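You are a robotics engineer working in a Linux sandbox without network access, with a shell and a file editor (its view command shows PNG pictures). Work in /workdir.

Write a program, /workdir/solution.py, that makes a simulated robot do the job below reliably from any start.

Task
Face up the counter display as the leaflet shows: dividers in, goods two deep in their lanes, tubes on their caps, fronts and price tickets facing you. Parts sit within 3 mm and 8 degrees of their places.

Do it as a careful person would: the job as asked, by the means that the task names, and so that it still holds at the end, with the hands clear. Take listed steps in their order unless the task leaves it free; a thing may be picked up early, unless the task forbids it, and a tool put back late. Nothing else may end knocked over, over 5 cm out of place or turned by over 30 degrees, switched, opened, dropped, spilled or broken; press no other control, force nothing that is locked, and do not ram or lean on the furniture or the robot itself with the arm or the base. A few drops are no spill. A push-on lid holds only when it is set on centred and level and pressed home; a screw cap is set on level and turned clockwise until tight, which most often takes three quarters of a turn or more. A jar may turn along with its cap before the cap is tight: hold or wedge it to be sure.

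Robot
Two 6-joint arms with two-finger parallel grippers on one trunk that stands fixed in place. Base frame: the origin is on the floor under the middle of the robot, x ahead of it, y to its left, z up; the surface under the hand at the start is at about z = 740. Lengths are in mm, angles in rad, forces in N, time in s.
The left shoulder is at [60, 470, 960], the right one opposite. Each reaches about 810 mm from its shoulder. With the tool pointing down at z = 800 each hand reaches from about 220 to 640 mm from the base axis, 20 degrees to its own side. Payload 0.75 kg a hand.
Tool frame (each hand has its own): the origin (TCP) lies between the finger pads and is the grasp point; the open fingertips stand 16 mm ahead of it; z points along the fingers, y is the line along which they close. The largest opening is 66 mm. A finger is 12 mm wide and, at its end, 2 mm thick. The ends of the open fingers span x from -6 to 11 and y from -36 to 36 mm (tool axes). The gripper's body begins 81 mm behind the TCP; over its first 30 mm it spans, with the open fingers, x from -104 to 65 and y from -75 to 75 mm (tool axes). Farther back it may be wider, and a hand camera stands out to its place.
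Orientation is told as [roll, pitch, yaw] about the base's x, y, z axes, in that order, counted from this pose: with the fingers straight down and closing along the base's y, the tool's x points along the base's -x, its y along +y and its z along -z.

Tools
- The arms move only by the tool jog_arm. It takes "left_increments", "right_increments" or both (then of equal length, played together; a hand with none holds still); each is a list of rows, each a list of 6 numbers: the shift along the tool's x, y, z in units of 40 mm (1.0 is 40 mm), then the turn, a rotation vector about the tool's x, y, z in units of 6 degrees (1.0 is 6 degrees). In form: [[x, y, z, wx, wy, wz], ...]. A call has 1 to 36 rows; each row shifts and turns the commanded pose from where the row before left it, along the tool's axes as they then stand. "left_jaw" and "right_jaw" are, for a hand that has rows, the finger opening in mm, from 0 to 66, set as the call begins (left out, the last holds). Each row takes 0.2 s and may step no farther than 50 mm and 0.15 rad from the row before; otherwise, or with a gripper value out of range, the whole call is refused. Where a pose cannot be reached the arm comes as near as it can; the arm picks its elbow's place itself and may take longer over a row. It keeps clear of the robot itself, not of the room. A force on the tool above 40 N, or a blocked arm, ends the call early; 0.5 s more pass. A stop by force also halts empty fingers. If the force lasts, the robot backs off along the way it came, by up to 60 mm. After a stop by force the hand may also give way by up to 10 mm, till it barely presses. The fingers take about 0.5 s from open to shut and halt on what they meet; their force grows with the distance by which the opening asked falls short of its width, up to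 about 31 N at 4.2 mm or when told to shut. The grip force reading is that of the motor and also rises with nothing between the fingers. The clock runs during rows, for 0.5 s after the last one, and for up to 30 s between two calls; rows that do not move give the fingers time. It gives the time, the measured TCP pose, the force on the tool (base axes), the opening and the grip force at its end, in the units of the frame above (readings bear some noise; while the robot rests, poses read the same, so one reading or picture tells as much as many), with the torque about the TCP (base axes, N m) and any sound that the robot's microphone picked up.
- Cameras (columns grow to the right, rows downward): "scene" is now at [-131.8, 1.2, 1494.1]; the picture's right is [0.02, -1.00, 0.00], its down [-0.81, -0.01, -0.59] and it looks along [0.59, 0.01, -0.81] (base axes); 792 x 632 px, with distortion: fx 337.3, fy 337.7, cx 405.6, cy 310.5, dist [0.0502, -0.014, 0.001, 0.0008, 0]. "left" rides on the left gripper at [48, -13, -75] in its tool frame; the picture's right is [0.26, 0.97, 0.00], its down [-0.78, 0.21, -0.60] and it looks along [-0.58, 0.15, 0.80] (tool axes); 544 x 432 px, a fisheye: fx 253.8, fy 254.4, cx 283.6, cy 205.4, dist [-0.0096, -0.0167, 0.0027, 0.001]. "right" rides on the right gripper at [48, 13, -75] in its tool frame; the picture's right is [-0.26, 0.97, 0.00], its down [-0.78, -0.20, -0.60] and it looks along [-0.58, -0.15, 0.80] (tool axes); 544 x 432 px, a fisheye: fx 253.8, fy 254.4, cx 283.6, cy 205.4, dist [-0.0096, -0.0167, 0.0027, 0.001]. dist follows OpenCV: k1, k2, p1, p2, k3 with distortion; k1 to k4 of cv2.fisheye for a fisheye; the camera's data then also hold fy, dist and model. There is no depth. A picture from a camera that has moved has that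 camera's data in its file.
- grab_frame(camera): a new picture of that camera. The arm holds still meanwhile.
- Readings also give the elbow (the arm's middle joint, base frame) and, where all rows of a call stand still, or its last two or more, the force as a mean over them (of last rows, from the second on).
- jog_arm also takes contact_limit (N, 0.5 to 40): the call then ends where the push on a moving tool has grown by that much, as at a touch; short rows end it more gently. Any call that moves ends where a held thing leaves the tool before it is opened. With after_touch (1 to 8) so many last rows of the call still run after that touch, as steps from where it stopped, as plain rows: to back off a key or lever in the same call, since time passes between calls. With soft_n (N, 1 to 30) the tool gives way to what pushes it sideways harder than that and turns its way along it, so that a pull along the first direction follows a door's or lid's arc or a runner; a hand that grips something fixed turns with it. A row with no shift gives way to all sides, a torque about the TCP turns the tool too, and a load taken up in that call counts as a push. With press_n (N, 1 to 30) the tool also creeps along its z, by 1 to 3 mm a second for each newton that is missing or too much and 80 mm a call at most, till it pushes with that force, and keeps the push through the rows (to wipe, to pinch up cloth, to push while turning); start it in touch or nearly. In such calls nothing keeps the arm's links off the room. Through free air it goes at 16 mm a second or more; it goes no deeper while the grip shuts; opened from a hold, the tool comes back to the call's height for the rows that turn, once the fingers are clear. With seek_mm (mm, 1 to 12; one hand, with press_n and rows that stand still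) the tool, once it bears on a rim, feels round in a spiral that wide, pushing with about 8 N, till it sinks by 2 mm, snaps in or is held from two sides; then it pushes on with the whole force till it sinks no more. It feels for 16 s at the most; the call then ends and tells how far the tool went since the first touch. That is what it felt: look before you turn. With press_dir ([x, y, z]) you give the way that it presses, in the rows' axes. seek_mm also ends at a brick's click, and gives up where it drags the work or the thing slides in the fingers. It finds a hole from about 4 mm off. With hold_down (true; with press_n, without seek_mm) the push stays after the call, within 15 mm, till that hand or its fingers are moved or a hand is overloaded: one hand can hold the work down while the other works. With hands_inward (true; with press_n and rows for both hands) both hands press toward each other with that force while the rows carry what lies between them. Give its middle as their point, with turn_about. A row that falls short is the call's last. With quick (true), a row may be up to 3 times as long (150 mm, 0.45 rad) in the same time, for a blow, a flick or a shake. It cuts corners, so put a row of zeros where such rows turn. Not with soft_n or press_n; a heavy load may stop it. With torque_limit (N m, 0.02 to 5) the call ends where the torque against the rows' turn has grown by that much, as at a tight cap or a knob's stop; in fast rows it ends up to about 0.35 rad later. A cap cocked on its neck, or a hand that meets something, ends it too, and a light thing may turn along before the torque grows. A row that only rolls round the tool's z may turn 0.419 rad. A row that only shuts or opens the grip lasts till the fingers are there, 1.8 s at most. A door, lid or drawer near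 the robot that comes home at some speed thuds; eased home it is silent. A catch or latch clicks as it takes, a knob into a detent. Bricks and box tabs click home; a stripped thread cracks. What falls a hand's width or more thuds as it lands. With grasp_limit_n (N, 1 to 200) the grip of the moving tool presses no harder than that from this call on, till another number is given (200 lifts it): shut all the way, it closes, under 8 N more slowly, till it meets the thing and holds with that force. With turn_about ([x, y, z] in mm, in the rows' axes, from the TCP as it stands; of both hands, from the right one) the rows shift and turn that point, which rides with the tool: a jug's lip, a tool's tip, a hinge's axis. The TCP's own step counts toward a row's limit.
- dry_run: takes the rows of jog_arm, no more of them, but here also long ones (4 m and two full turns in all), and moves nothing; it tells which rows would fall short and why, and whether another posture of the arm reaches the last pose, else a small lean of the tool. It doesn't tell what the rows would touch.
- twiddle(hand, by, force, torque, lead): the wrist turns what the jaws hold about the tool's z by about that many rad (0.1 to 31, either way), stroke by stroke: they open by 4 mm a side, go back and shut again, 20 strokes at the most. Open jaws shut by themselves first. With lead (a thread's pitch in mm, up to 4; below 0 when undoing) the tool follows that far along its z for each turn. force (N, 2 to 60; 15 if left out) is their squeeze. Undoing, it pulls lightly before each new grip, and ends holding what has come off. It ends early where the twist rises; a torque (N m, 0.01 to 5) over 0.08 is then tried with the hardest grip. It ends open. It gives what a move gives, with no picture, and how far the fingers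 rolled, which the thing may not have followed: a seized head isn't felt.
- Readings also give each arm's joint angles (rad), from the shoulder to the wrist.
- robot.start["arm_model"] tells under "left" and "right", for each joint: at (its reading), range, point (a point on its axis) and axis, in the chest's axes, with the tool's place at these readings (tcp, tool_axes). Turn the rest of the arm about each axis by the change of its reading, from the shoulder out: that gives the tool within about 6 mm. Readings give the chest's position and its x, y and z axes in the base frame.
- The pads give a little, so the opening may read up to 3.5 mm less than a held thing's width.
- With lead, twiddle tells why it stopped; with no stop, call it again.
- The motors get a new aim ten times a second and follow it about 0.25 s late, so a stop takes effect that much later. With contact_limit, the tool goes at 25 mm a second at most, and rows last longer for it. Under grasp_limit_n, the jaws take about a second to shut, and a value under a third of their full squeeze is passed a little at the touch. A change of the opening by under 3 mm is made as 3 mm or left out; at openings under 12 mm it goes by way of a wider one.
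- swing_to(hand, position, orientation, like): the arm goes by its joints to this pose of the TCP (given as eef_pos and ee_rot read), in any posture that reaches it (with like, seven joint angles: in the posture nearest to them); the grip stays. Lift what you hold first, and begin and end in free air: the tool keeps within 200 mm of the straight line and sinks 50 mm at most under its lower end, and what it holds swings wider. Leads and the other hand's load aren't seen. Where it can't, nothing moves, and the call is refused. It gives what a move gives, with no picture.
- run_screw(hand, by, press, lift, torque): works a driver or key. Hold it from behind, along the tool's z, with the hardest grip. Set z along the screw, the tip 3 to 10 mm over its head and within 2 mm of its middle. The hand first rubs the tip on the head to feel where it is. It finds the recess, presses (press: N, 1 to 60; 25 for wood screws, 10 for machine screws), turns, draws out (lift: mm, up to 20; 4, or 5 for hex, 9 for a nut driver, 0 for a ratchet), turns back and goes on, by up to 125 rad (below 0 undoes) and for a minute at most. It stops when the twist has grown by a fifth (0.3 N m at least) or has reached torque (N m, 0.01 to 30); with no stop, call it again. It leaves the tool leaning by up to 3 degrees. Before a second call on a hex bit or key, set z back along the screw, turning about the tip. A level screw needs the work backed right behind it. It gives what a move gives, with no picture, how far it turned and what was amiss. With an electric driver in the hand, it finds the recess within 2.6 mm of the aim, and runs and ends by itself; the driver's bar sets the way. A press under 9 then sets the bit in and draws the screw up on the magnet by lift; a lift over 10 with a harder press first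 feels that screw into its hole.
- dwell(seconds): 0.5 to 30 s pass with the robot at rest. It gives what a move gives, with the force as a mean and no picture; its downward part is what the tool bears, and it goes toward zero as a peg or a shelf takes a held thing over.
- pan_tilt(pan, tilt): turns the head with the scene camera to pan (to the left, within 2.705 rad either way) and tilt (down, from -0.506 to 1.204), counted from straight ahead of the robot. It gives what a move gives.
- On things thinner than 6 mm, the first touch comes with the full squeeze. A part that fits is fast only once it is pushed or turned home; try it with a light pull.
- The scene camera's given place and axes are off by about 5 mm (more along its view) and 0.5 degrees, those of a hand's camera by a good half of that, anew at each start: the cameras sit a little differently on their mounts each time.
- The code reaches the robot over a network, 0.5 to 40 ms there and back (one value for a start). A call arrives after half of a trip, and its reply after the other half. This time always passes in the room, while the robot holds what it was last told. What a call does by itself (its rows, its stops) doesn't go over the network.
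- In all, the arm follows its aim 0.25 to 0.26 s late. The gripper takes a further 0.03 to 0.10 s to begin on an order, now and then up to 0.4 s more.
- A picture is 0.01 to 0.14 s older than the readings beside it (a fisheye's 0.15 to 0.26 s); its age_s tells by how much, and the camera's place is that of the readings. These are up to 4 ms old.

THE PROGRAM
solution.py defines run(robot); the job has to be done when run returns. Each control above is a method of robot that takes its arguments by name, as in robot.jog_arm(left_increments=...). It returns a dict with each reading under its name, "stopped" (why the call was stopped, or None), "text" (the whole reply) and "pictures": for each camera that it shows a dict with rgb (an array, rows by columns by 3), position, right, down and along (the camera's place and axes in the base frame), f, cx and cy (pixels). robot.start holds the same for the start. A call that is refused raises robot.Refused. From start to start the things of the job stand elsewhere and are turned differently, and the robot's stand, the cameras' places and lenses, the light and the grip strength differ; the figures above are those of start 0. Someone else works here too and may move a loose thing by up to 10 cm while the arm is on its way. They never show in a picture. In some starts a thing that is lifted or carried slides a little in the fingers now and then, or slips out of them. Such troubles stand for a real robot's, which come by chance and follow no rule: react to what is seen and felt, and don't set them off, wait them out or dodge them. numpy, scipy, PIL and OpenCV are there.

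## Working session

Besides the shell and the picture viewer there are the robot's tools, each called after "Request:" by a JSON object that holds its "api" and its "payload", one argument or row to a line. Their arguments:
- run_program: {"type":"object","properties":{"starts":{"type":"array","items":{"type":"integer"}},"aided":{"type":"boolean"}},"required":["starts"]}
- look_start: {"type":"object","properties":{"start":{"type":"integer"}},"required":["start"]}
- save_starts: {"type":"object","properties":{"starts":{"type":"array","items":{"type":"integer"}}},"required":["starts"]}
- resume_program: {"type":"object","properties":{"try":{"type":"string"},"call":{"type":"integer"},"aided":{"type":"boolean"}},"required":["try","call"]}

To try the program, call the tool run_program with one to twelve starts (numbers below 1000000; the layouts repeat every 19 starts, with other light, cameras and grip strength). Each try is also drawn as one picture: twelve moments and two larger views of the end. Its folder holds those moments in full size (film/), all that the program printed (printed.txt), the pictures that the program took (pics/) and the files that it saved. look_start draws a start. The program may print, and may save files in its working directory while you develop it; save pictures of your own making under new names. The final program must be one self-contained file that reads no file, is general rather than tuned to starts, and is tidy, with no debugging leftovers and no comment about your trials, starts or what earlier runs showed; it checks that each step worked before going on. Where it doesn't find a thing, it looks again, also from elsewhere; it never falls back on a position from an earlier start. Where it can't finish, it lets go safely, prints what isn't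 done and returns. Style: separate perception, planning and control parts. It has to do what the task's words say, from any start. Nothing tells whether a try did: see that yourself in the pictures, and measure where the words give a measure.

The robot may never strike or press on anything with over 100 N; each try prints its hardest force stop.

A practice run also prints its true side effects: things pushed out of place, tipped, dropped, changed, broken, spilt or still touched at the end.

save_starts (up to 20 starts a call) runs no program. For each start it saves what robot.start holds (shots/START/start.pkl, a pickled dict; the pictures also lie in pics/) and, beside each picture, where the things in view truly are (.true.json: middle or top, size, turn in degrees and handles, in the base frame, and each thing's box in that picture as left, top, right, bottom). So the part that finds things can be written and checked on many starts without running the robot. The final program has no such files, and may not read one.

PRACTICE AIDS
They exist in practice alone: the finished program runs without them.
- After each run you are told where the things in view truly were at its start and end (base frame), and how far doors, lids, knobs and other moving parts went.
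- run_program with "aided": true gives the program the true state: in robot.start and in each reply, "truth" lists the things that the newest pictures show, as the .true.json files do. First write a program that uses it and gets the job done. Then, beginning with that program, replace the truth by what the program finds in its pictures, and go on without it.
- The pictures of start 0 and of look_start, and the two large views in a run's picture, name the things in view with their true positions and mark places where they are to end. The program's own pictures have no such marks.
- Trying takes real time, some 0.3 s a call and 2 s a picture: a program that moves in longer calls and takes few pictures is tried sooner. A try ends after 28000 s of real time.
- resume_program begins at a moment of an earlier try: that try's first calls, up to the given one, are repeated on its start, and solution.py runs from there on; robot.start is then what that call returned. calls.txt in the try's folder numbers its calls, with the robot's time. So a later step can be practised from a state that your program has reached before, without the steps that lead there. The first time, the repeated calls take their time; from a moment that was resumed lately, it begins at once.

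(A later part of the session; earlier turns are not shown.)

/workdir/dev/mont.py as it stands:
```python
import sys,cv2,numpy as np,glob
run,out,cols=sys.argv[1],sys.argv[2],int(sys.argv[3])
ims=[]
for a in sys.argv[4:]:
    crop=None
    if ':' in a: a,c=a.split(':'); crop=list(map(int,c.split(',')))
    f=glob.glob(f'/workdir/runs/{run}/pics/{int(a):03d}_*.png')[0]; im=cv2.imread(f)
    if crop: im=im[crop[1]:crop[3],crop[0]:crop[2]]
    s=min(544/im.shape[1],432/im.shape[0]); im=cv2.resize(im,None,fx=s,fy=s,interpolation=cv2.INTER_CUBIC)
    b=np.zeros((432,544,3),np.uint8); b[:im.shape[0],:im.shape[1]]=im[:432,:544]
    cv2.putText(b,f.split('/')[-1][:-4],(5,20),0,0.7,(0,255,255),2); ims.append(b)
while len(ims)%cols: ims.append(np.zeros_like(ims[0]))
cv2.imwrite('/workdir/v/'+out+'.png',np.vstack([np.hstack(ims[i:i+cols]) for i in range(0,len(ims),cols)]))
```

View /workdir/v/m1.png

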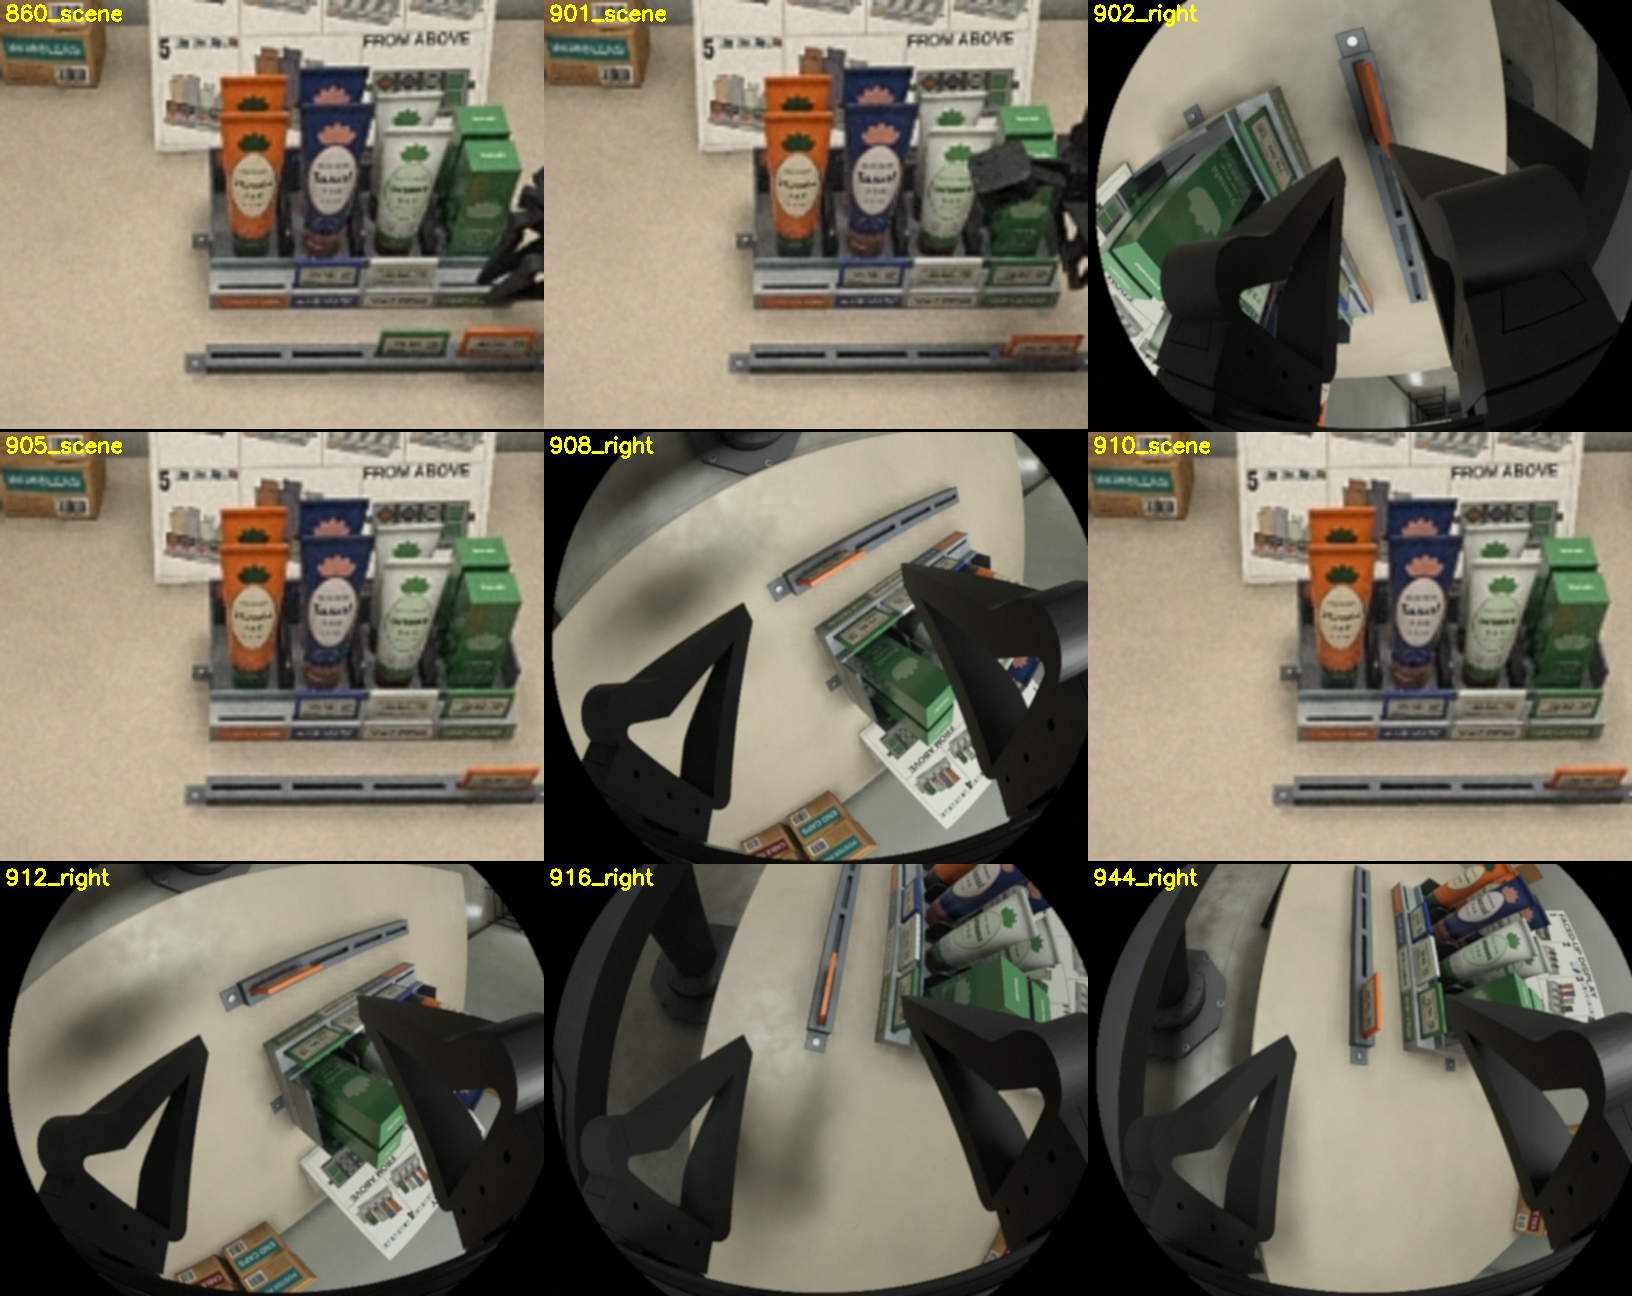

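```bash
cd /workdir; awk '$2>1560' runs/030_start85/calls.txt | awk '{printf "%s:%d:%s ", $1,$2,substr($4,1,1)}' | cut -c1-6000; echo; ls runs/030_start85/pics | grep png | awk -F_ '$1>740' | sed 's/.png//' | sort -n| tr '\n' ' '; cat runs/030_start85/pics/902_*.json 2>/dev/null | head -50;  cat runs/030_start81/pics/902_right.json
```

```text
688:1563:j 689:1563:g 690:1569:j 691:1569:g 692:1578:j 693:1581:j 694:1581:g 695:1581:g 696:1585:j 697:1585:g 698:1588:j 699:1590:j 700:1591:j 701:1594:j 702:1597:j 703:1599:j 704:1603:j 705:1607:j 706:1610:j 707:1611:j 708:1611:g 709:1613:g 710:1617:j 711:1617:g 712:1618:g 713:1621:j 714:1622:j 715:1624:j 716:1625:j 717:1627:j 718:1627:g 719:1628:g 720:1630:j 721:1632:j 722:1633:g 723:1633:g 724:1636:j 725:1641:j 726:1642:j 727:1644:j 728:1644:g 729:1645:g 730:1648:j 731:1648:g 732:1649:g 733:1653:j 734:1653:g 735:1654:g 736:1660:j 737:1663:j 738:1666:j 739:1674:j 740:1676:j 741:1676:g 742:1676:g 743:1680:j 744:1680:g 745:1683:j 746:1685:j 747:1687:j 748:1690:j 749:1693:j 750:1700:j 751:1700:g 752:1701:g 753:1706:j 754:1706:g 755:1707:g 756:1710:j 757:1711:j 758:1713:j 759:1714:j 760:1714:g 761:1715:g 762:1718:j 763:1720:j 764:1720:g 765:1721:g 766:1724:j 767:1728:j 768:1730:j 769:1731:j 770:1732:g 771:1732:g 772:1736:j 773:1736:g 774:1737:g 775:1741:j 776:1741:g 777:1742:g 778:1751:j 779:1755:j 780:1756:j 781:1756:g 782:1756:g 783:1760:j 784:1760:g 785:1763:j 786:1765:j 787:1767:j 788:1770:j 789:1773:j 790:1775:j 791:1779:j 792:1785:j 793:1785:g 794:1785:g 795:1790:j 796:1790:g 797:1790:g 798:1793:j 799:1795:j 800:1795:g 801:1795:g 802:1798:j 803:1800:j 804:1800:g 805:1801:g 806:1803:j 807:1806:j 808:1808:j 809:1808:g 810:1809:g 811:1812:j 812:1812:g 813:1813:g 814:1817:j 815:1817:g 816:1817:g 817:1824:j 818:1828:j 819:1831:j 820:1833:j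 821:1833:g 822:1833:g 823:1836:j 824:1836:g 825:1839:j 826:1841:j 827:1842:j 828:1845:j 829:1848:j 830:1851:j 831:1853:j 832:1860:j 833:1860:g 834:1861:g 835:1865:j 836:1865:g 837:1866:g 838:1870:j 839:1871:j 840:1871:g 841:1872:g 842:1875:j 843:1877:j 844:1877:g 845:1878:g 846:1880:j 847:1882:j 848:1886:j 849:1889:j 850:1893:j 851:1897:j 852:1903:j 853:1903:g 854:1903:g 855:1908:j 856:1908:g 857:1913:j 858:1914:j 859:1915:j 860:1917:j 861:1921:j 862:1923:j 863:1925:j 864:1925:g 865:1929:j 866:1930:g 867:1939:j 868:1939:g 869:1944:j 870:1944:g 871:1948:j 872:1950:j 873:1950:g 874:1957:j 875:1962:j 876:1964:j 877:1964:g 878:1968:j 879:1968:g 880:1973:j 881:1973:g 882:1980:j 883:1984:j 884:1984:g 885:1989:j 886:1993:j 887:1993:g 888:1997:j 889:1997:g 890:2001:j 891:2001:g 892:2006:j 893:2009:j 894:2009:g 895:2013:j 896:2019:j 897:2019:g 898:2025:j 899:2028:j 900:2028:g 901:2032:j 902:2035:j 903:2035:g 904:2039:j 905:2039:g 906:2043:j 907:2046:j 908:2046:g 909:2052:j 910:2052:g 911:2059:j 912:2059:g 913:2064:j 914:2064:g 915:2069:j 916:2071:j 917:2071:g 918:2078:j 919:2083:j 920:2083:g 921:2087:j 922:2087:g 923:2091:j 924:2091:g 925:2095:j 926:2097:j 927:2097:g 928:2103:j 929:2105:j 930:2105:g 931:2110:j 932:2110:g 933:2116:j 934:2116:g 935:2121:j 936:2126:j 937:2126:g 938:2132:j 939:2136:j 940:2136:g 941:2140:j 942:2144:j 943:2144:g 944:2147:j 945:2150:j 946:2150:g 947:2154:j 948:2154:g 949:2158:j 950:2162:j 951:2162:g 952:2167:j 953:2167:g 954:2174:j 955:2174:g 956:2179:j 957:2179:g 958:2183:j 959:2186:j 960:2186:g 961:2192:j 962:2197:j 963:2197:g 964:2201:j 965:2201:g 966:2205:j 967:2205:g 968:2211:j 969:2215:j 970:2215:g 971:2219:j 972:2223:j 973:2223:g 974:2227:j 975:2227:g 976:2230:j 977:2230:g 978:2236:j 979:2240:j 980:2240:g 981:2244:j 982:2247:j 983:2247:g 984:2251:j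 985:2254:j 986:2254:g 987:2258:j 988:2261:j 989:2261:g 990:2264:j 991:2264:g 992:2270:j 993:2270:g 994:2275:j 995:2275:g 996:2282:j 

742_right 744_right 747_scene 748_right 750_right 761_right 762_left 764_right 765_left 771_right 772_left 775_right 776_left 781_right 782_left 784_right 785_left 787_right 788_left 795_scene 796_right 798_right 805_right 806_left 808_right 809_left 814_right 815_left 818_right 819_left 824_right 825_left 827_right 828_left 830_right 831_left 835_scene 836_right 838_right 847_right 848_left 850_right 851_left 854_right 855_left 858_right 859_left 863_right 864_left 866_right 867_left 869_right 870_left 875_scene 876_right 878_right 887_right 888_left 890_right 891_left 894_right 895_left 898_right 899_left 907_scene 908_left 910_left 918_left 920_left 922_scene 924_left 927_left 931_right 933_right 935_right 938_left 941_right 943_right 945_right 948_left 951_right 954_left 957_right 959_right 963_right 965_right 967_scene 969_left 972_left 975_right 977_right 979_right 982_right 985_right 987_right 989_right 992_left 995_right 998_left 1001_right 1003_right 1006_right 1008_right 1011_scene 1013_left 1016_left 1019_right 1021_right 1023_right 1026_left 1029_right 1031_right 1033_right 1036_left 1039_right 1042_left 1045_right 1047_right 1049_right 1051_right {"position": [394.5, -327.1, 960.3], "right": [-0.95, 0.3114, 0.0225], "down": [0.2614, 0.7537, 0.603], "along": [0.1709, 0.5787, -0.7975], "f": 253.8, "cx": 283.6, "cy": 205.4, "fy": 254.4, "dist": [-0.0096, -0.0167, 0.0027, 0.001], "model": "fisheye", "age_s": 0.173}
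```

View /workdir/runs/030_start85/film.png

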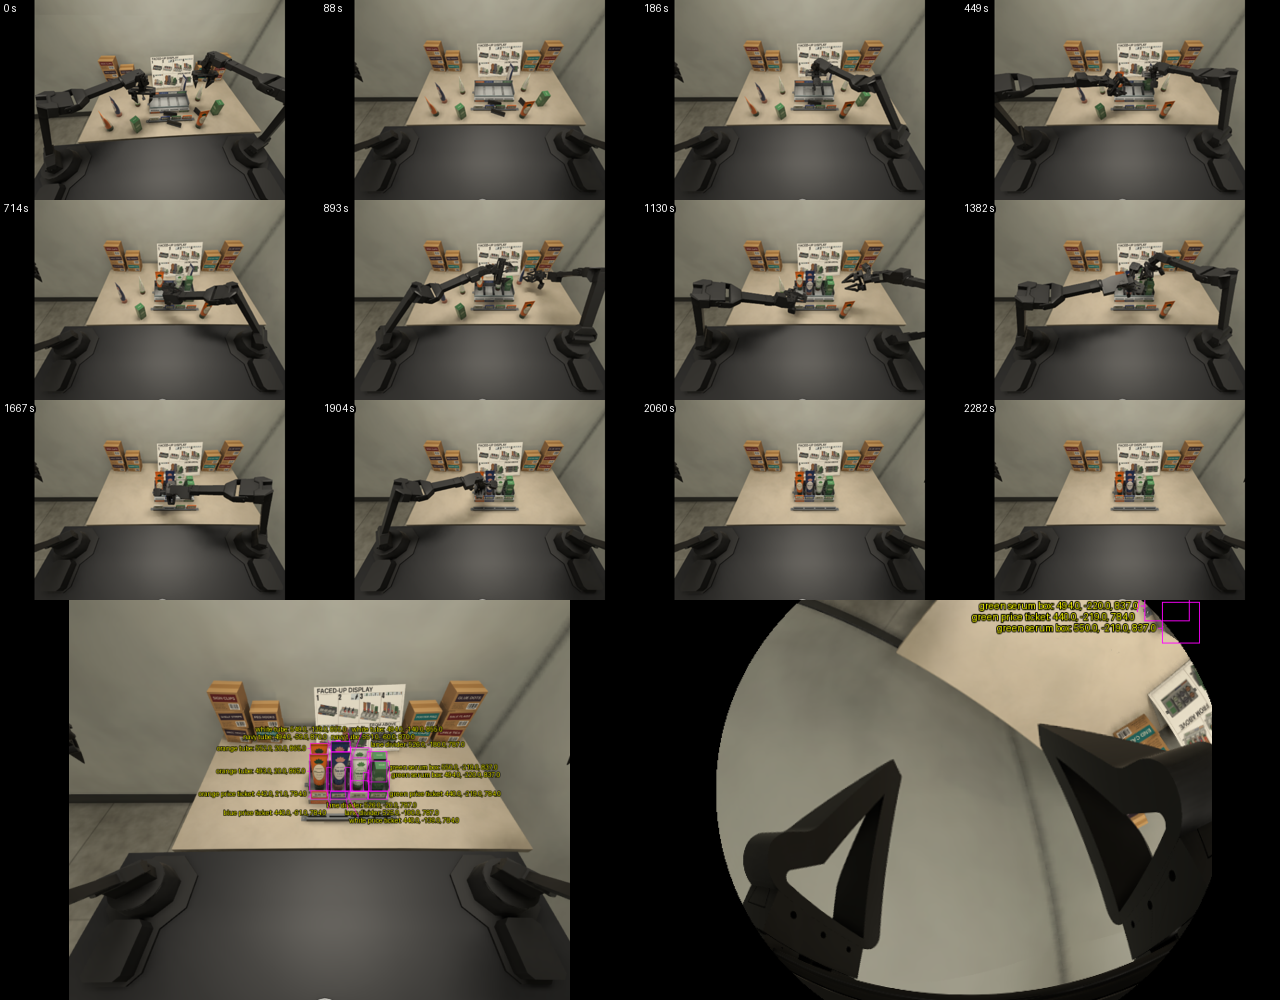

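```bash
cd /workdir; python dev/mont.py 030_start85 m1 4 894 895 898 899 907:330,200,520,350 908 910 918 920 922:330,200,520,350 924 927
```

```text
(no output)
```

View /workdir/v/m1.png

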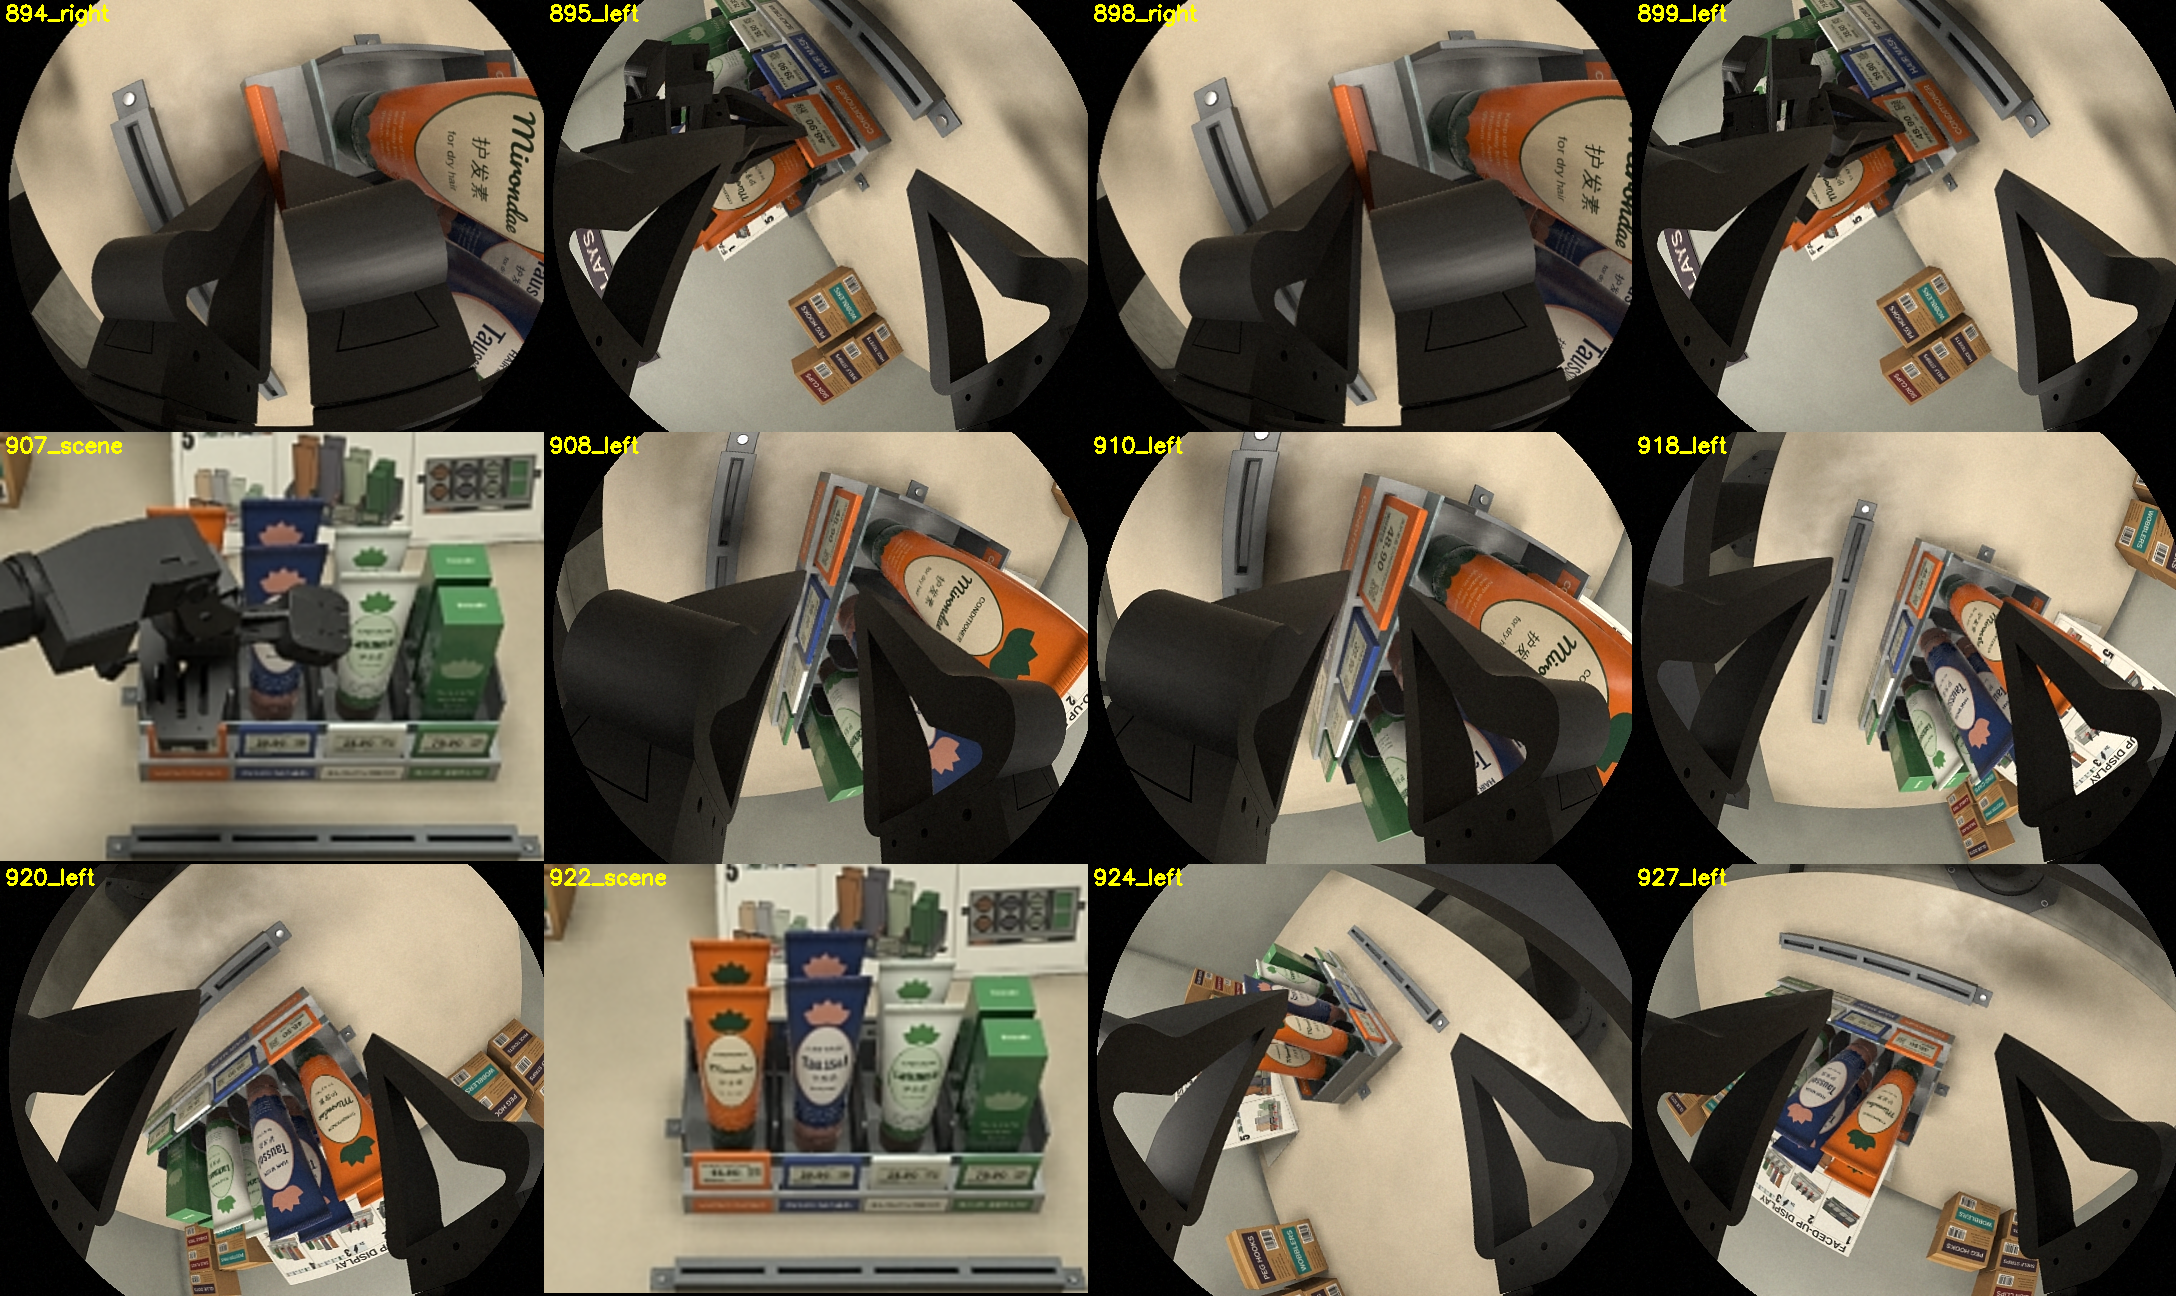

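```bash
cd /workdir; python dev/mont.py 030_start81 m1 4 817:420,270,540,350 860:420,270,540,350 901:420,270,540,350 947:420,270,540,350 861 863 872 873 876 889 948 950; cat src/f_plans.py
```

```text
# ======================================================================
# Planning: which hand takes what, how, and by way of which spots
# ======================================================================

MODELS = tuple(Kinematics(hand) for hand in SIDES)
MARGIN = np.array([0.1, 0.05, 0.17, 0.1, 0.1, 0.1])
EASY_TORQUE = 10.7
STANDOFF, HOP_COST, ORDER_WEIGHT = 90.0, 5.0, 2.5
LIFTS = (30.0, 56.0, 112.0)
TWISTS = np.array([-50, -35, -18, 18, 35, 50]) * DEG
SURE_TWIST = 20 * DEG
TICKET_LEANS = np.array([12, 15, 18, 21, 24]) * DEG
PUSH_LEANS = np.arange(15, 36, 3) * DEG
TICKET_BITE = 3.5
GRIP, OUTSIDE, ABOVE, GATE = 0, 4, 6, 8
SIGHT_LINES = 4000
HAND_CORNERS = np.vstack([solid.points for solid in finger_solids(WIDE_OPEN)] + gripper_parts("left"))
ANY_THING = Shape([block(TABLE_X, TABLE_Y, (0, 205))])


def stations(tools, lift):
    """Tool poses on the empty hand's way from a grasp (up to OUTSIDE) and on the loaded hand's (up to GATE)."""
    back = np.array([0, 12, 28, 55, STANDOFF, 0, 0, 25, 50])[:, None]
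    up = np.array([0, 0, 0, 0, 0, 0.5, 1, 1, 1])[:, None] * lift
    return shifted(tools[..., None, :, :], up * UP - back * tools[..., None, :3, 2])


def reach(tools, payload, caution=1.0):
    """Postures for rows of tool poses, by arm and wrist bend, and the strain of each row on joint limits and shoulder."""
    q = np.swapaxes(np.stack([model.solve(tools) for model in MODELS]), -2, -3)
    room = np.minimum(q - JOINT_LOW, JOINT_HIGH - q).min(-2) / MARGIN
    room[..., 4] = np.minimum(room[..., 4], np.abs(q[..., 4]).min(-1) / 0.25)
    easy = (room.min(-1) > caution) & (np.ptp(q, axis=-2).max(-1) < 1.5 - 0.3 * caution)
    strain = np.where(easy, np.sum(np.maximum(room, 1) ** -2.0, -1), np.inf)
    strain[easy] += (2 * np.maximum(MODELS[0].torques(q[easy, GRIP], payload)[:, 1] - EASY_TORQUE, 0)) ** 2
    return q, strain


@dataclass
class Visit:
    """A hand's visit to a pose of a thing: the postures at its stations, and how the thing is lifted and twisted."""
    arm: Kinematics
    pose: np.ndarray
    lift: float
    twist: float
    postures: np.ndarray


def swept(thing, visit):
    """The postures that mark out the room an arm takes as it puts a thing down; it leans farther to push a ticket home."""
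    postures, push = visit.postures[[GRIP, OUTSIDE, ABOVE, GATE]], None
    if thing.kind in TICKETS:
        leaning = visit.pose @ pose(turn_y(tilt_of(visit.pose) - PUSH_LEANS[-1])) @ inverse(thing.local)
        push = visit.arm.track(stations(leaning, 0)[:OUTSIDE + 1], postures[0])
    return postures if push is None else np.vstack([postures, push[[GRIP, OUTSIDE]]])


class Access:
    """The cheapest known visits to take or leave a thing somewhere, by arm, grasp and wrist bend.

    Visits that are much like a shunned one cost more.
    """

    def __init__(self, kind, shunned=()):
        self.kind, self.shunned = kind, shunned
        self.costs = np.full((2, len(kind.grasps), 2), np.inf)
        self.visits = np.empty(self.costs.shape, object)

    @property
    def least(self):
        return self.costs.min()

    @property
    def best(self):
        return self.visits.flat[np.argmin(self.costs)]

    def add(self, at, lift, bodies, twist=0.0, extra=0.0, caution=1.0):
        """Try all grasps on the thing at a pose, and keep the visits that are cheaper than those known."""
        kind, at_turned = self.kind, at @ standing(0, 0, 0, twist)
        if kind.cloud.clearance(at[None], [body for body in bodies if isinstance(body, Thing)], 5)[0] < -6:
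            return self
        tried = np.flatnonzero([grasp.steers or not twist for grasp in kind.grasps])
        q, costs = reach(stations(at_turned @ kind.tools[tried], lift), kind.mass, caution)
        costs += extra + np.array([kind.grasps[i].cost / 2 for i in tried])[:, None]
        for visit in self.shunned:
            arm = MODELS.index(visit.arm)
            apart = np.linalg.norm((q[arm, :, :, GRIP] - visit.postures[GRIP]) * JOINT_WEIGHT, axis=-1)
            costs[arm] += 4 * np.exp(-np.nan_to_num(apart / 0.25) ** 2)
        gaps = np.array([WIDE_OPEN if twist else kind.grasps[i].gap for i in tried])
        loose = [b for b in bodies if isinstance(b, Thing) and b.is_loose]
        fixed = [b for b in bodies if b not in loose]
        needed = min(1.5, kind.cloud.clearance(shifted(at, 3 * UP)[None], bodies, 5)[0] - 0.7) - 2 * (1 - caution)
        for arm, gap in itertools.product(range(2), set(gaps)):
            row, bend = np.nonzero((costs[arm] < self.costs[arm, tried]) & (gaps == gap)[:, None])
            if not len(row):
                continue
            ways, grasp = q[arm, row, bend], tried[row]
            room = np.minimum(*[Mover(MODELS[arm], group, gap).clearance(ways.reshape(-1, 6), 25 + more) - more
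                                for group, more in ((fixed, 0), (loose, 4 * caution))]).reshape(len(ways), -1).min(1)
            carried = MODELS[arm].tool(ways[:, OUTSIDE + 1:]) @ inverse(kind.tools[grasp, None])
            free = kind.cloud.clearance(carried.reshape(-1, 4, 4), bodies, 5).reshape(len(ways), -1).min(1) > needed
            total = costs[arm, row, bend] + np.where(free & (room > 3.5 * caution), (9.5 / np.maximum(room, 1)) ** 3, np.inf)
            for k in np.flatnonzero(total < self.costs[arm, grasp, bend]):
                index = arm, grasp[k], bend[k]
                self.costs[index], self.visits[index] = total[k], Visit(MODELS[arm], at, lift, twist, ways[k])
        return self


@dataclass
class Hop:
    """One carry of a thing: into its place, or else to a spot on the table, with a visit to the place ahead."""
    thing: Thing
    place: Place
    grasp: Grasp
    source: Visit
    target: Visit
    cost: float
    ahead: Visit = None


class Planner:
    def __init__(self, scene, rng):
        self.scene, self.rng = scene, rng
        self.spot_tables, self.entry_costs, self.shunned = {}, {}, []

    def exit(self, thing, bodies):
        """The ways to take a thing from where it is."""
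        access = Access(thing.kind.fallen if thing.has_fallen else thing.kind, self.shunned)
        local = transform(inverse(self.scene.display.pose), thing.centre)
        steers = any(grasp.steers for grasp in access.kind.grasps) and tilt_of(thing.pose) < 0.1
        for lift in LIFTS if DISPLAY.hull.distance(local) < 110 else LIFTS[:1]:
            access.add(thing.pose, lift, bodies, extra=(lift - LIFTS[0]) / 200)
            for twist in TWISTS if steers and access.least > 0.9 else ():
                access.add(thing.pose, lift, bodies, twist, 1 + (twist / 0.6) ** 2 + (lift - LIFTS[0]) / 200)
        return access

    def entry(self, place, bodies, kind=None, caution=1.0):
        """The ways to put a thing into its place. A ticket has to go in leaning, for the goods stand close behind."""
        access, at = Access(kind or place.kind, self.shunned), self.scene.where(place)
        if place.kind in TICKETS:
            for lean in TICKET_LEANS:
                leaning = at @ pose(turn_y(-lean), (place.depth - TICKET_BITE) * UP)
                access.add(leaning, place.lift, bodies, extra=(lean / 0.2) ** 2, caution=caution)
        else:
            for yaw in np.arange(0, 2 * np.pi - 0.1, place.kind.period):
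                access.add(at @ standing(0, 0, 0, yaw), place.lift, bodies, caution=caution)
        return access

    def spots(self, kind):
        """Poses all over the table, for fallen goods also lying ones, and the strain of each by arm and grasp."""
        if kind not in self.spot_tables:
            x, y, yaw = self.rng.uniform((TABLE_X[0] + 25, -560, -np.pi), (300, 560, np.pi), (5000, 3)).T
            x[::3] = self.rng.uniform(TABLE_X[0] + 25, -30, len(x[::3]))
            poses = self.scene.table.pose @ standing(x, y, 0, yaw)
            if kind.grasps is kind.cross_grasps:
                poses = poses @ self.rng.choice(np.concatenate([ways.reshape(-1, 4, 4) for ways in kind.stances]), len(poses))
            poses = poses[(np.abs(poses[:, 1, 3]) < 480) & (self.room_at(kind, poses, [self.scene.display]) > 12)][:1800]
            strain = np.concatenate([self.strain_at(kind, part) for part in batches(poses, 60)], 1)
            self.spot_tables[kind] = poses, np.moveaxis(strain, 0, 1) + [grasp.cost / 2 for grasp in kind.grasps]
        return self.spot_tables[kind]

    def strain_at(self, kind, poses):
        """How hard a thing is to reach on the bare table, by arm, pose and grasp."""
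        tools = poses[:, None] @ kind.tools
        lowest = tools[..., 2, 3] + (tools[..., 2, :3] @ HAND_CORNERS.T).min(-1)
        strain = reach(stations(tools, LIFTS[0])[:, :, [GRIP, OUTSIDE]], kind.mass)[1].min(-1)
        return np.where(lowest > self.scene.table.pose[2, 3] + 3.5, strain, np.inf)

    def room_at(self, kind, poses, bodies):
        """How far a thing standing at each pose would be from other bodies and from the table's edge."""
        inside = transform(inverse(self.scene.table.pose) @ poses, kind.shape.hull.points)
        edge = np.minimum(inside[..., 0] - TABLE_X[0], TABLE_Y[1] - np.abs(inside[..., 1])).min(1)
        return np.minimum(edge, kind.cloud.clearance(poses, [b for b in bodies if b is not self.scene.table], 70))

    def hop(self, thing, place, source, target, onward=0.0):
        """The best single carry between two accesses that does not tip the thing far on its way."""
        costs, hops = source.costs[..., None] + target.costs[:, :, None], []
        for arm, index, first, second in np.argwhere(np.isfinite(costs) & (costs < costs.min() + 6)):
            grasp, visits = source.kind.grasps[index], (source.visits[arm, index, first], target.visits[arm, index, second])
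            way = np.linspace(*(visit.postures[GATE] for visit in visits), 9)
            tilts = tilt_of(MODELS[arm].tool(way) @ inverse(grasp.pose))
            swing = (tilts.max() - tilts[[0, -1]].max()) / (0.3 if grasp.steers else 0.55)
            cost = costs[arm, index, first, second] + 0.25 * np.linalg.norm((way[-1] - way[0]) * JOINT_WEIGHT) + swing ** 2
            if swing < 2 and not (place and abs(visits[0].twist) > SURE_TWIST):
                hops.append(Hop(thing, place, grasp, *visits, cost + onward))
        return min(hops, key=lambda hop: hop.cost, default=None)

    def relay(self, thing, source, finish, bodies, allowed=None):
        """The first hop of the cheapest chain of spots. finish: the last hop's cost by arm and grasp.

        With allowed, a test of spots, the thing is only to be set aside on one that passes it.
        """
        poses, strain = self.spots(source.kind)
        room = self.room_at(thing.kind, poses, bodies)
        crowding = np.where((room > 14) & (allowed is None or allowed(poses)), (25 / np.maximum(room, 1)) ** 2, np.inf)
        poses, strain, crowding = (values[np.isfinite(crowding)] for values in (poses, strain, crowding))
        walk = np.linalg.norm(poses[:, :3, 3] - thing.pose[:3, 3], axis=1) / 400
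        start, checked = source.costs.min(-1), {}
        for _ in range(80 if len(poses) else 0):
            last = (strain + finish).min((1, 2)) + crowding
            middle = strain + last[:, None, None] + HOP_COST
            before = (strain + middle.min(0)).min((1, 2)) + crowding
            onward = np.minimum(last, before)
            if allowed is not None:
                onward = crowding + 0.5 * np.minimum(onward, 20)
            total = (strain + start).min((1, 2)) + onward + walk
            chain = [np.argmin(total)]
            if np.isinf(total[chain[0]]):
                return None
            if allowed is None and before[chain[0]] < last[chain[0]]:
                chain.append(np.argmin((middle + strain[chain[0]]).min((1, 2))))
            unchecked = [spot for spot in chain if spot not in checked]
            if unchecked:
                checked[unchecked[0]] = Access(source.kind, self.shunned).add(poses[unchecked[0]], LIFTS[0], bodies)
                strain[unchecked[0]] = np.maximum(checked[unchecked[0]].costs.min(-1) - 0.3, 0)
                continue
            hop = self.hop(thing, None, source, checked[chain[0]], onward[chain[0]] + HOP_COST)
            if hop is not None:
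                return hop
            crowding[chain[0]] = np.inf
        return None

    def stand_up(self, thing):
        """The first hop of a way to stand fallen goods on the table again; they may have to be laid down another way first."""
        def upright(poses):
            return tilt_of(poses) < 0.1
        bodies = self.scene.bodies(but=[thing])
        source, (poses, strain) = self.exit(thing, bodies), self.spots(thing.kind.fallen)
        finish = strain[upright(poses)].min(0)
        hops = self.relay(thing, source, finish, bodies, upright), self.relay(thing, source, finish + HOP_COST, bodies)
        return min(filter(None, hops), key=lambda hop: hop.cost, default=None)

    def outlook(self, filled, waiting):
        """The least cost of entering all waiting places, in the best order, once others are filled."""
        costs = []
        for place in waiting:
            beside = frozenset(p for p in filled if np.linalg.norm(p.local[:2, 3] - place.local[:2, 3]) < 125)
            if (place, beside) not in self.entry_costs:
                bodies = [self.scene.display, *self.scene.backdrop] + [Body(p.kind.shape, self.scene.where(p)) for p in beside]
                self.entry_costs[place, beside] = self.entry(place, bodies).costs.min(initial=40)
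            costs.append(self.entry_costs[place, beside] + self.outlook(filled | {place}, waiting - {place}))
        return min(costs, default=0.0)

    def first_hops(self, jobs, ignored=()):
        """For pairs of a thing and a place, the first hop of a way that brings it there; cheapest first."""
        filled, waiting = {thing.place for thing in self.scene.things} - {None}, {place for _, place in jobs}
        hops, others = [], []
        for thing, place in jobs:
            bodies = self.scene.bodies(but=(thing, *ignored))
            source, target = self.exit(thing, bodies), self.entry(place, bodies)
            if np.isinf(source.least + target.least):
                continue
            later = ORDER_WEIGHT * self.outlook(filled | {place}, waiting - {place}) + (ORDER_WEIGHT - 1) * target.least
            hops += filter(None, [self.hop(thing, place, source, target, later)])
            if thing.kind not in TICKETS:
                others.append((source.least + target.least + later, thing, source, target, later, bodies))
        for least, thing, source, target, later, bodies in sorted(others, key=lambda job: job[0]):
            if least + HOP_COST + 2 < min((hop.cost for hop in hops), default=np.inf):
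                hop = self.relay(thing, source, target.costs.min(-1) + later, bodies)
                hops += [replace(hop, ahead=target.best)] if hop else []
        return sorted(hops, key=lambda hop: hop.cost)

    def aside(self, thing, keep_off):
        """A hop that sets a thing down in the open, well away from some points."""
        bodies = self.scene.bodies(but=[thing])
        source, place = self.exit(thing, bodies), next(p for p in PLACES[::-1] if p.kind is thing.kind)

        def allowed(poses):
            x, y, _ = transform(inverse(self.scene.display.pose), poses[:, :3, 3]).T
            apart = np.linalg.norm(poses[:, None, :2, 3] - keep_off[:, :2], axis=-1).min(1)
            return (apart > 150) & ((x < 0) | (np.abs(y) > 300))
        return self.relay(thing, source, self.entry(place, [self.scene.display], source.kind).costs.min(-1), bodies, allowed)

    def clearing_hop(self, wanted):
        """A hop that sets aside a loose thing which is in the way of a wanted hop, or of the one after it."""
        visits = [visit for visit in (wanted.source, wanted.target, wanted.ahead) if visit]
        room = {thing: min(Mover(visit.arm, [thing]).clearance(visit.postures).min() for visit in visits)
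                for thing in self.scene.things if thing.is_loose and thing is not wanted.thing}
        blockers = sorted((thing for thing in room if room[thing] < 13), key=room.get)
        links = [visit.arm.links(visit.postures) for visit in visits]
        passed = np.vstack([np.linspace(wrists, tools[:, :3, 3], 5).reshape(-1, 3) for _, wrists, tools, _ in links])
        hop = next(filter(None, (self.aside(thing, passed) for thing in blockers)), None)
        return hop and replace(hop, cost=wanted.cost + len(blockers) * (HOP_COST + 1))

    def shut_in(self):
        """The loose goods that would be hard to take once the rows are filled."""
        scene = self.scene
        bare = [scene.display, scene.table, *scene.backdrop]
        rows = [Body(place.kind.shape, scene.where(place)) for place in PLACES if place.kind in GOODS]
        near = [thing for thing in scene.things if thing.is_loose and thing.kind in GOODS
                and np.linalg.norm(transform(inverse(scene.display.pose), thing.pose[:3, 3]) - (200, 0, 0)) < 290]
        return [thing for thing in near if self.exit(thing, bare + rows).least > self.exit(thing, bare).least + 4]

    def next_hop(self, jobs):
        """The best next move toward the jobs; None if nothing can be done."""
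        hops = self.first_hops(jobs)
        best = hops[0].cost if hops else np.inf
        if jobs[0][1].step == 2:
            for thing in self.shut_in():
                own = [hop for hop in hops if hop.thing is thing]
                hop = own[0] if own and own[0].cost < best + HOP_COST else self.aside(thing, thing.pose[None, :3, 3])
                if hop is not None:
                    return hop
        filled = {thing.place for thing in self.scene.things} - {None}
        if best > ORDER_WEIGHT * self.outlook(filled, {place for _, place in jobs}) + HOP_COST + 3:
            for wanted in self.first_hops(jobs, [thing for thing in self.scene.things if thing.is_loose])[:3]:
                if wanted.cost + HOP_COST + 1 < min((hop.cost for hop in hops), default=np.inf):
                    hops += filter(None, [self.clearing_hop(wanted)])
        return min(hops, key=lambda hop: hop.cost, default=None)

    def onward(self, hop, q):
        """How a hop goes on from a posture, with the thing as it really sits in the fingers: as planned, or else to any spot.

        A ticket does not stand by itself.
        """
        thing, bodies = hop.thing, self.scene.bodies(but=[hop.thing])
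        kind = replace(thing.kind, grasps=[replace(hop.grasp, pose=inverse(thing.local))])
        source, here = Access(kind), (MODELS.index(hop.source.arm), 0, int(q[4] < 0))
        source.costs[here], source.visits[here] = 0, replace(hop.source, postures=np.tile(q, (GATE + 1, 1)))
        if hop.place:
            target = self.entry(hop.place, bodies, kind, 0.5)
        else:
            target = Access(kind).add(hop.target.pose, hop.target.lift, bodies, caution=0.5)
        planned = self.hop(thing, hop.place, source, target)
        if planned or thing.kind in TICKETS:
            return planned
        return self.relay(thing, source, np.zeros((2, 1)), bodies, lambda poses: np.ones(len(poses), bool))

    def viewpoints(self, sense, point, around, tilt, far):
        """Postures from which a hand's camera sees a point along some of the lines of sight given by angles and length."""
        sight = turn_z(around) @ turn_y(np.pi - tilt) @ turn_z(self.rng.uniform(-np.pi, np.pi, SIGHT_LINES))
        cameras = pose(sight @ turn_x(self.rng.uniform(-0.35, 0.05, SIGHT_LINES)), point - far[:, None] * sight[..., 2])
        q = sense.model.solve(cameras @ inverse(sense.mount))
        q = q[(sense.model.slack(q) > 0.12) & (np.abs(q[..., 4]) > 0.3)]
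        return q, (sense.model.tool(q) @ sense.mount)[:, :3, 3]

    def first_free(self, sense, postures, others=()):
        """The first of some postures that keeps well clear of the scene, and above all things while any is still about."""
        scene = self.scene
        about = any(thing.missing or thing.is_loose for thing in scene.things)
        mover = Mover(sense.model, [*scene.bodies(), *others] + about * [Body(ANY_THING, scene.table.pose)])
        for part in batches(postures, 100):
            free = part[mover.clearance(part, 30) >= 30] if len(part) else part
            if len(free):
                return free[0]
        return None

    def vantage(self, sense, point, distance=280.0, azimuth=None):
        """A posture close to its present one from which a hand's camera sees a point."""
        draw = partial(self.rng.uniform, size=SIGHT_LINES)
        around = draw(-np.pi, np.pi) if azimuth is None else azimuth + draw(-0.4, 0.4)
        q, eyes = self.viewpoints(sense, point, around, draw(0 if azimuth is None else 0.55, 0.95), draw(0.75, 1.7) * distance)
        cost = np.linalg.norm((q - sense.q) * JOINT_WEIGHT, axis=-1) + 2 * np.abs(np.linalg.norm(eyes - point, axis=1) / distance - 1)
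        return self.first_free(sense, q[np.argsort(cost)])

    def lookout(self, sense, holder, thing, visit):
        """A posture from which the idle hand's camera sees much of a thing as it is put down, across the holding fingers."""
        draw, point = partial(self.rng.uniform, size=SIGHT_LINES), transform(visit.pose, thing.shape.centre)
        q, eyes = self.viewpoints(sense, point, draw(-np.pi, np.pi), draw(0.5, 1.35), draw(0.5, 1) * sense.range)
        arms = [holder.bodies(posture) for posture in swept(thing, visit)]
        points, normals, _, _ = thing.shape.swatches
        blinds, far, shown = self.scene.present(but=[thing]) + arms[0], np.linalg.norm(eyes - point, axis=1), np.zeros(len(q))
        for start, normal in zip(transform(visit.pose, points[:60]), normals[:60] @ visit.pose[:3, :3].T):
            rays = unit(eyes - start)
            depths = [b.shape.hull.cast(transform(inverse(b.pose), start), rays @ b.pose[:3, :3])[0] for b in blinds]
            shown += (np.min(depths, 0) > far) * np.maximum(rays @ normal, 0) / 60
        worth = shown / far * (0.3 + np.abs(unit(eyes - point) @ visit.arm.tool(visit.postures[GRIP])[:3, 1]))
        order = np.argsort(0.15 * np.linalg.norm((q - sense.q) * JOINT_WEIGHT, axis=-1) - np.log(worth + 1e-9))
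        return self.first_free(sense, q[order[shown[order] > 0.04]], sum(arms, []))
```

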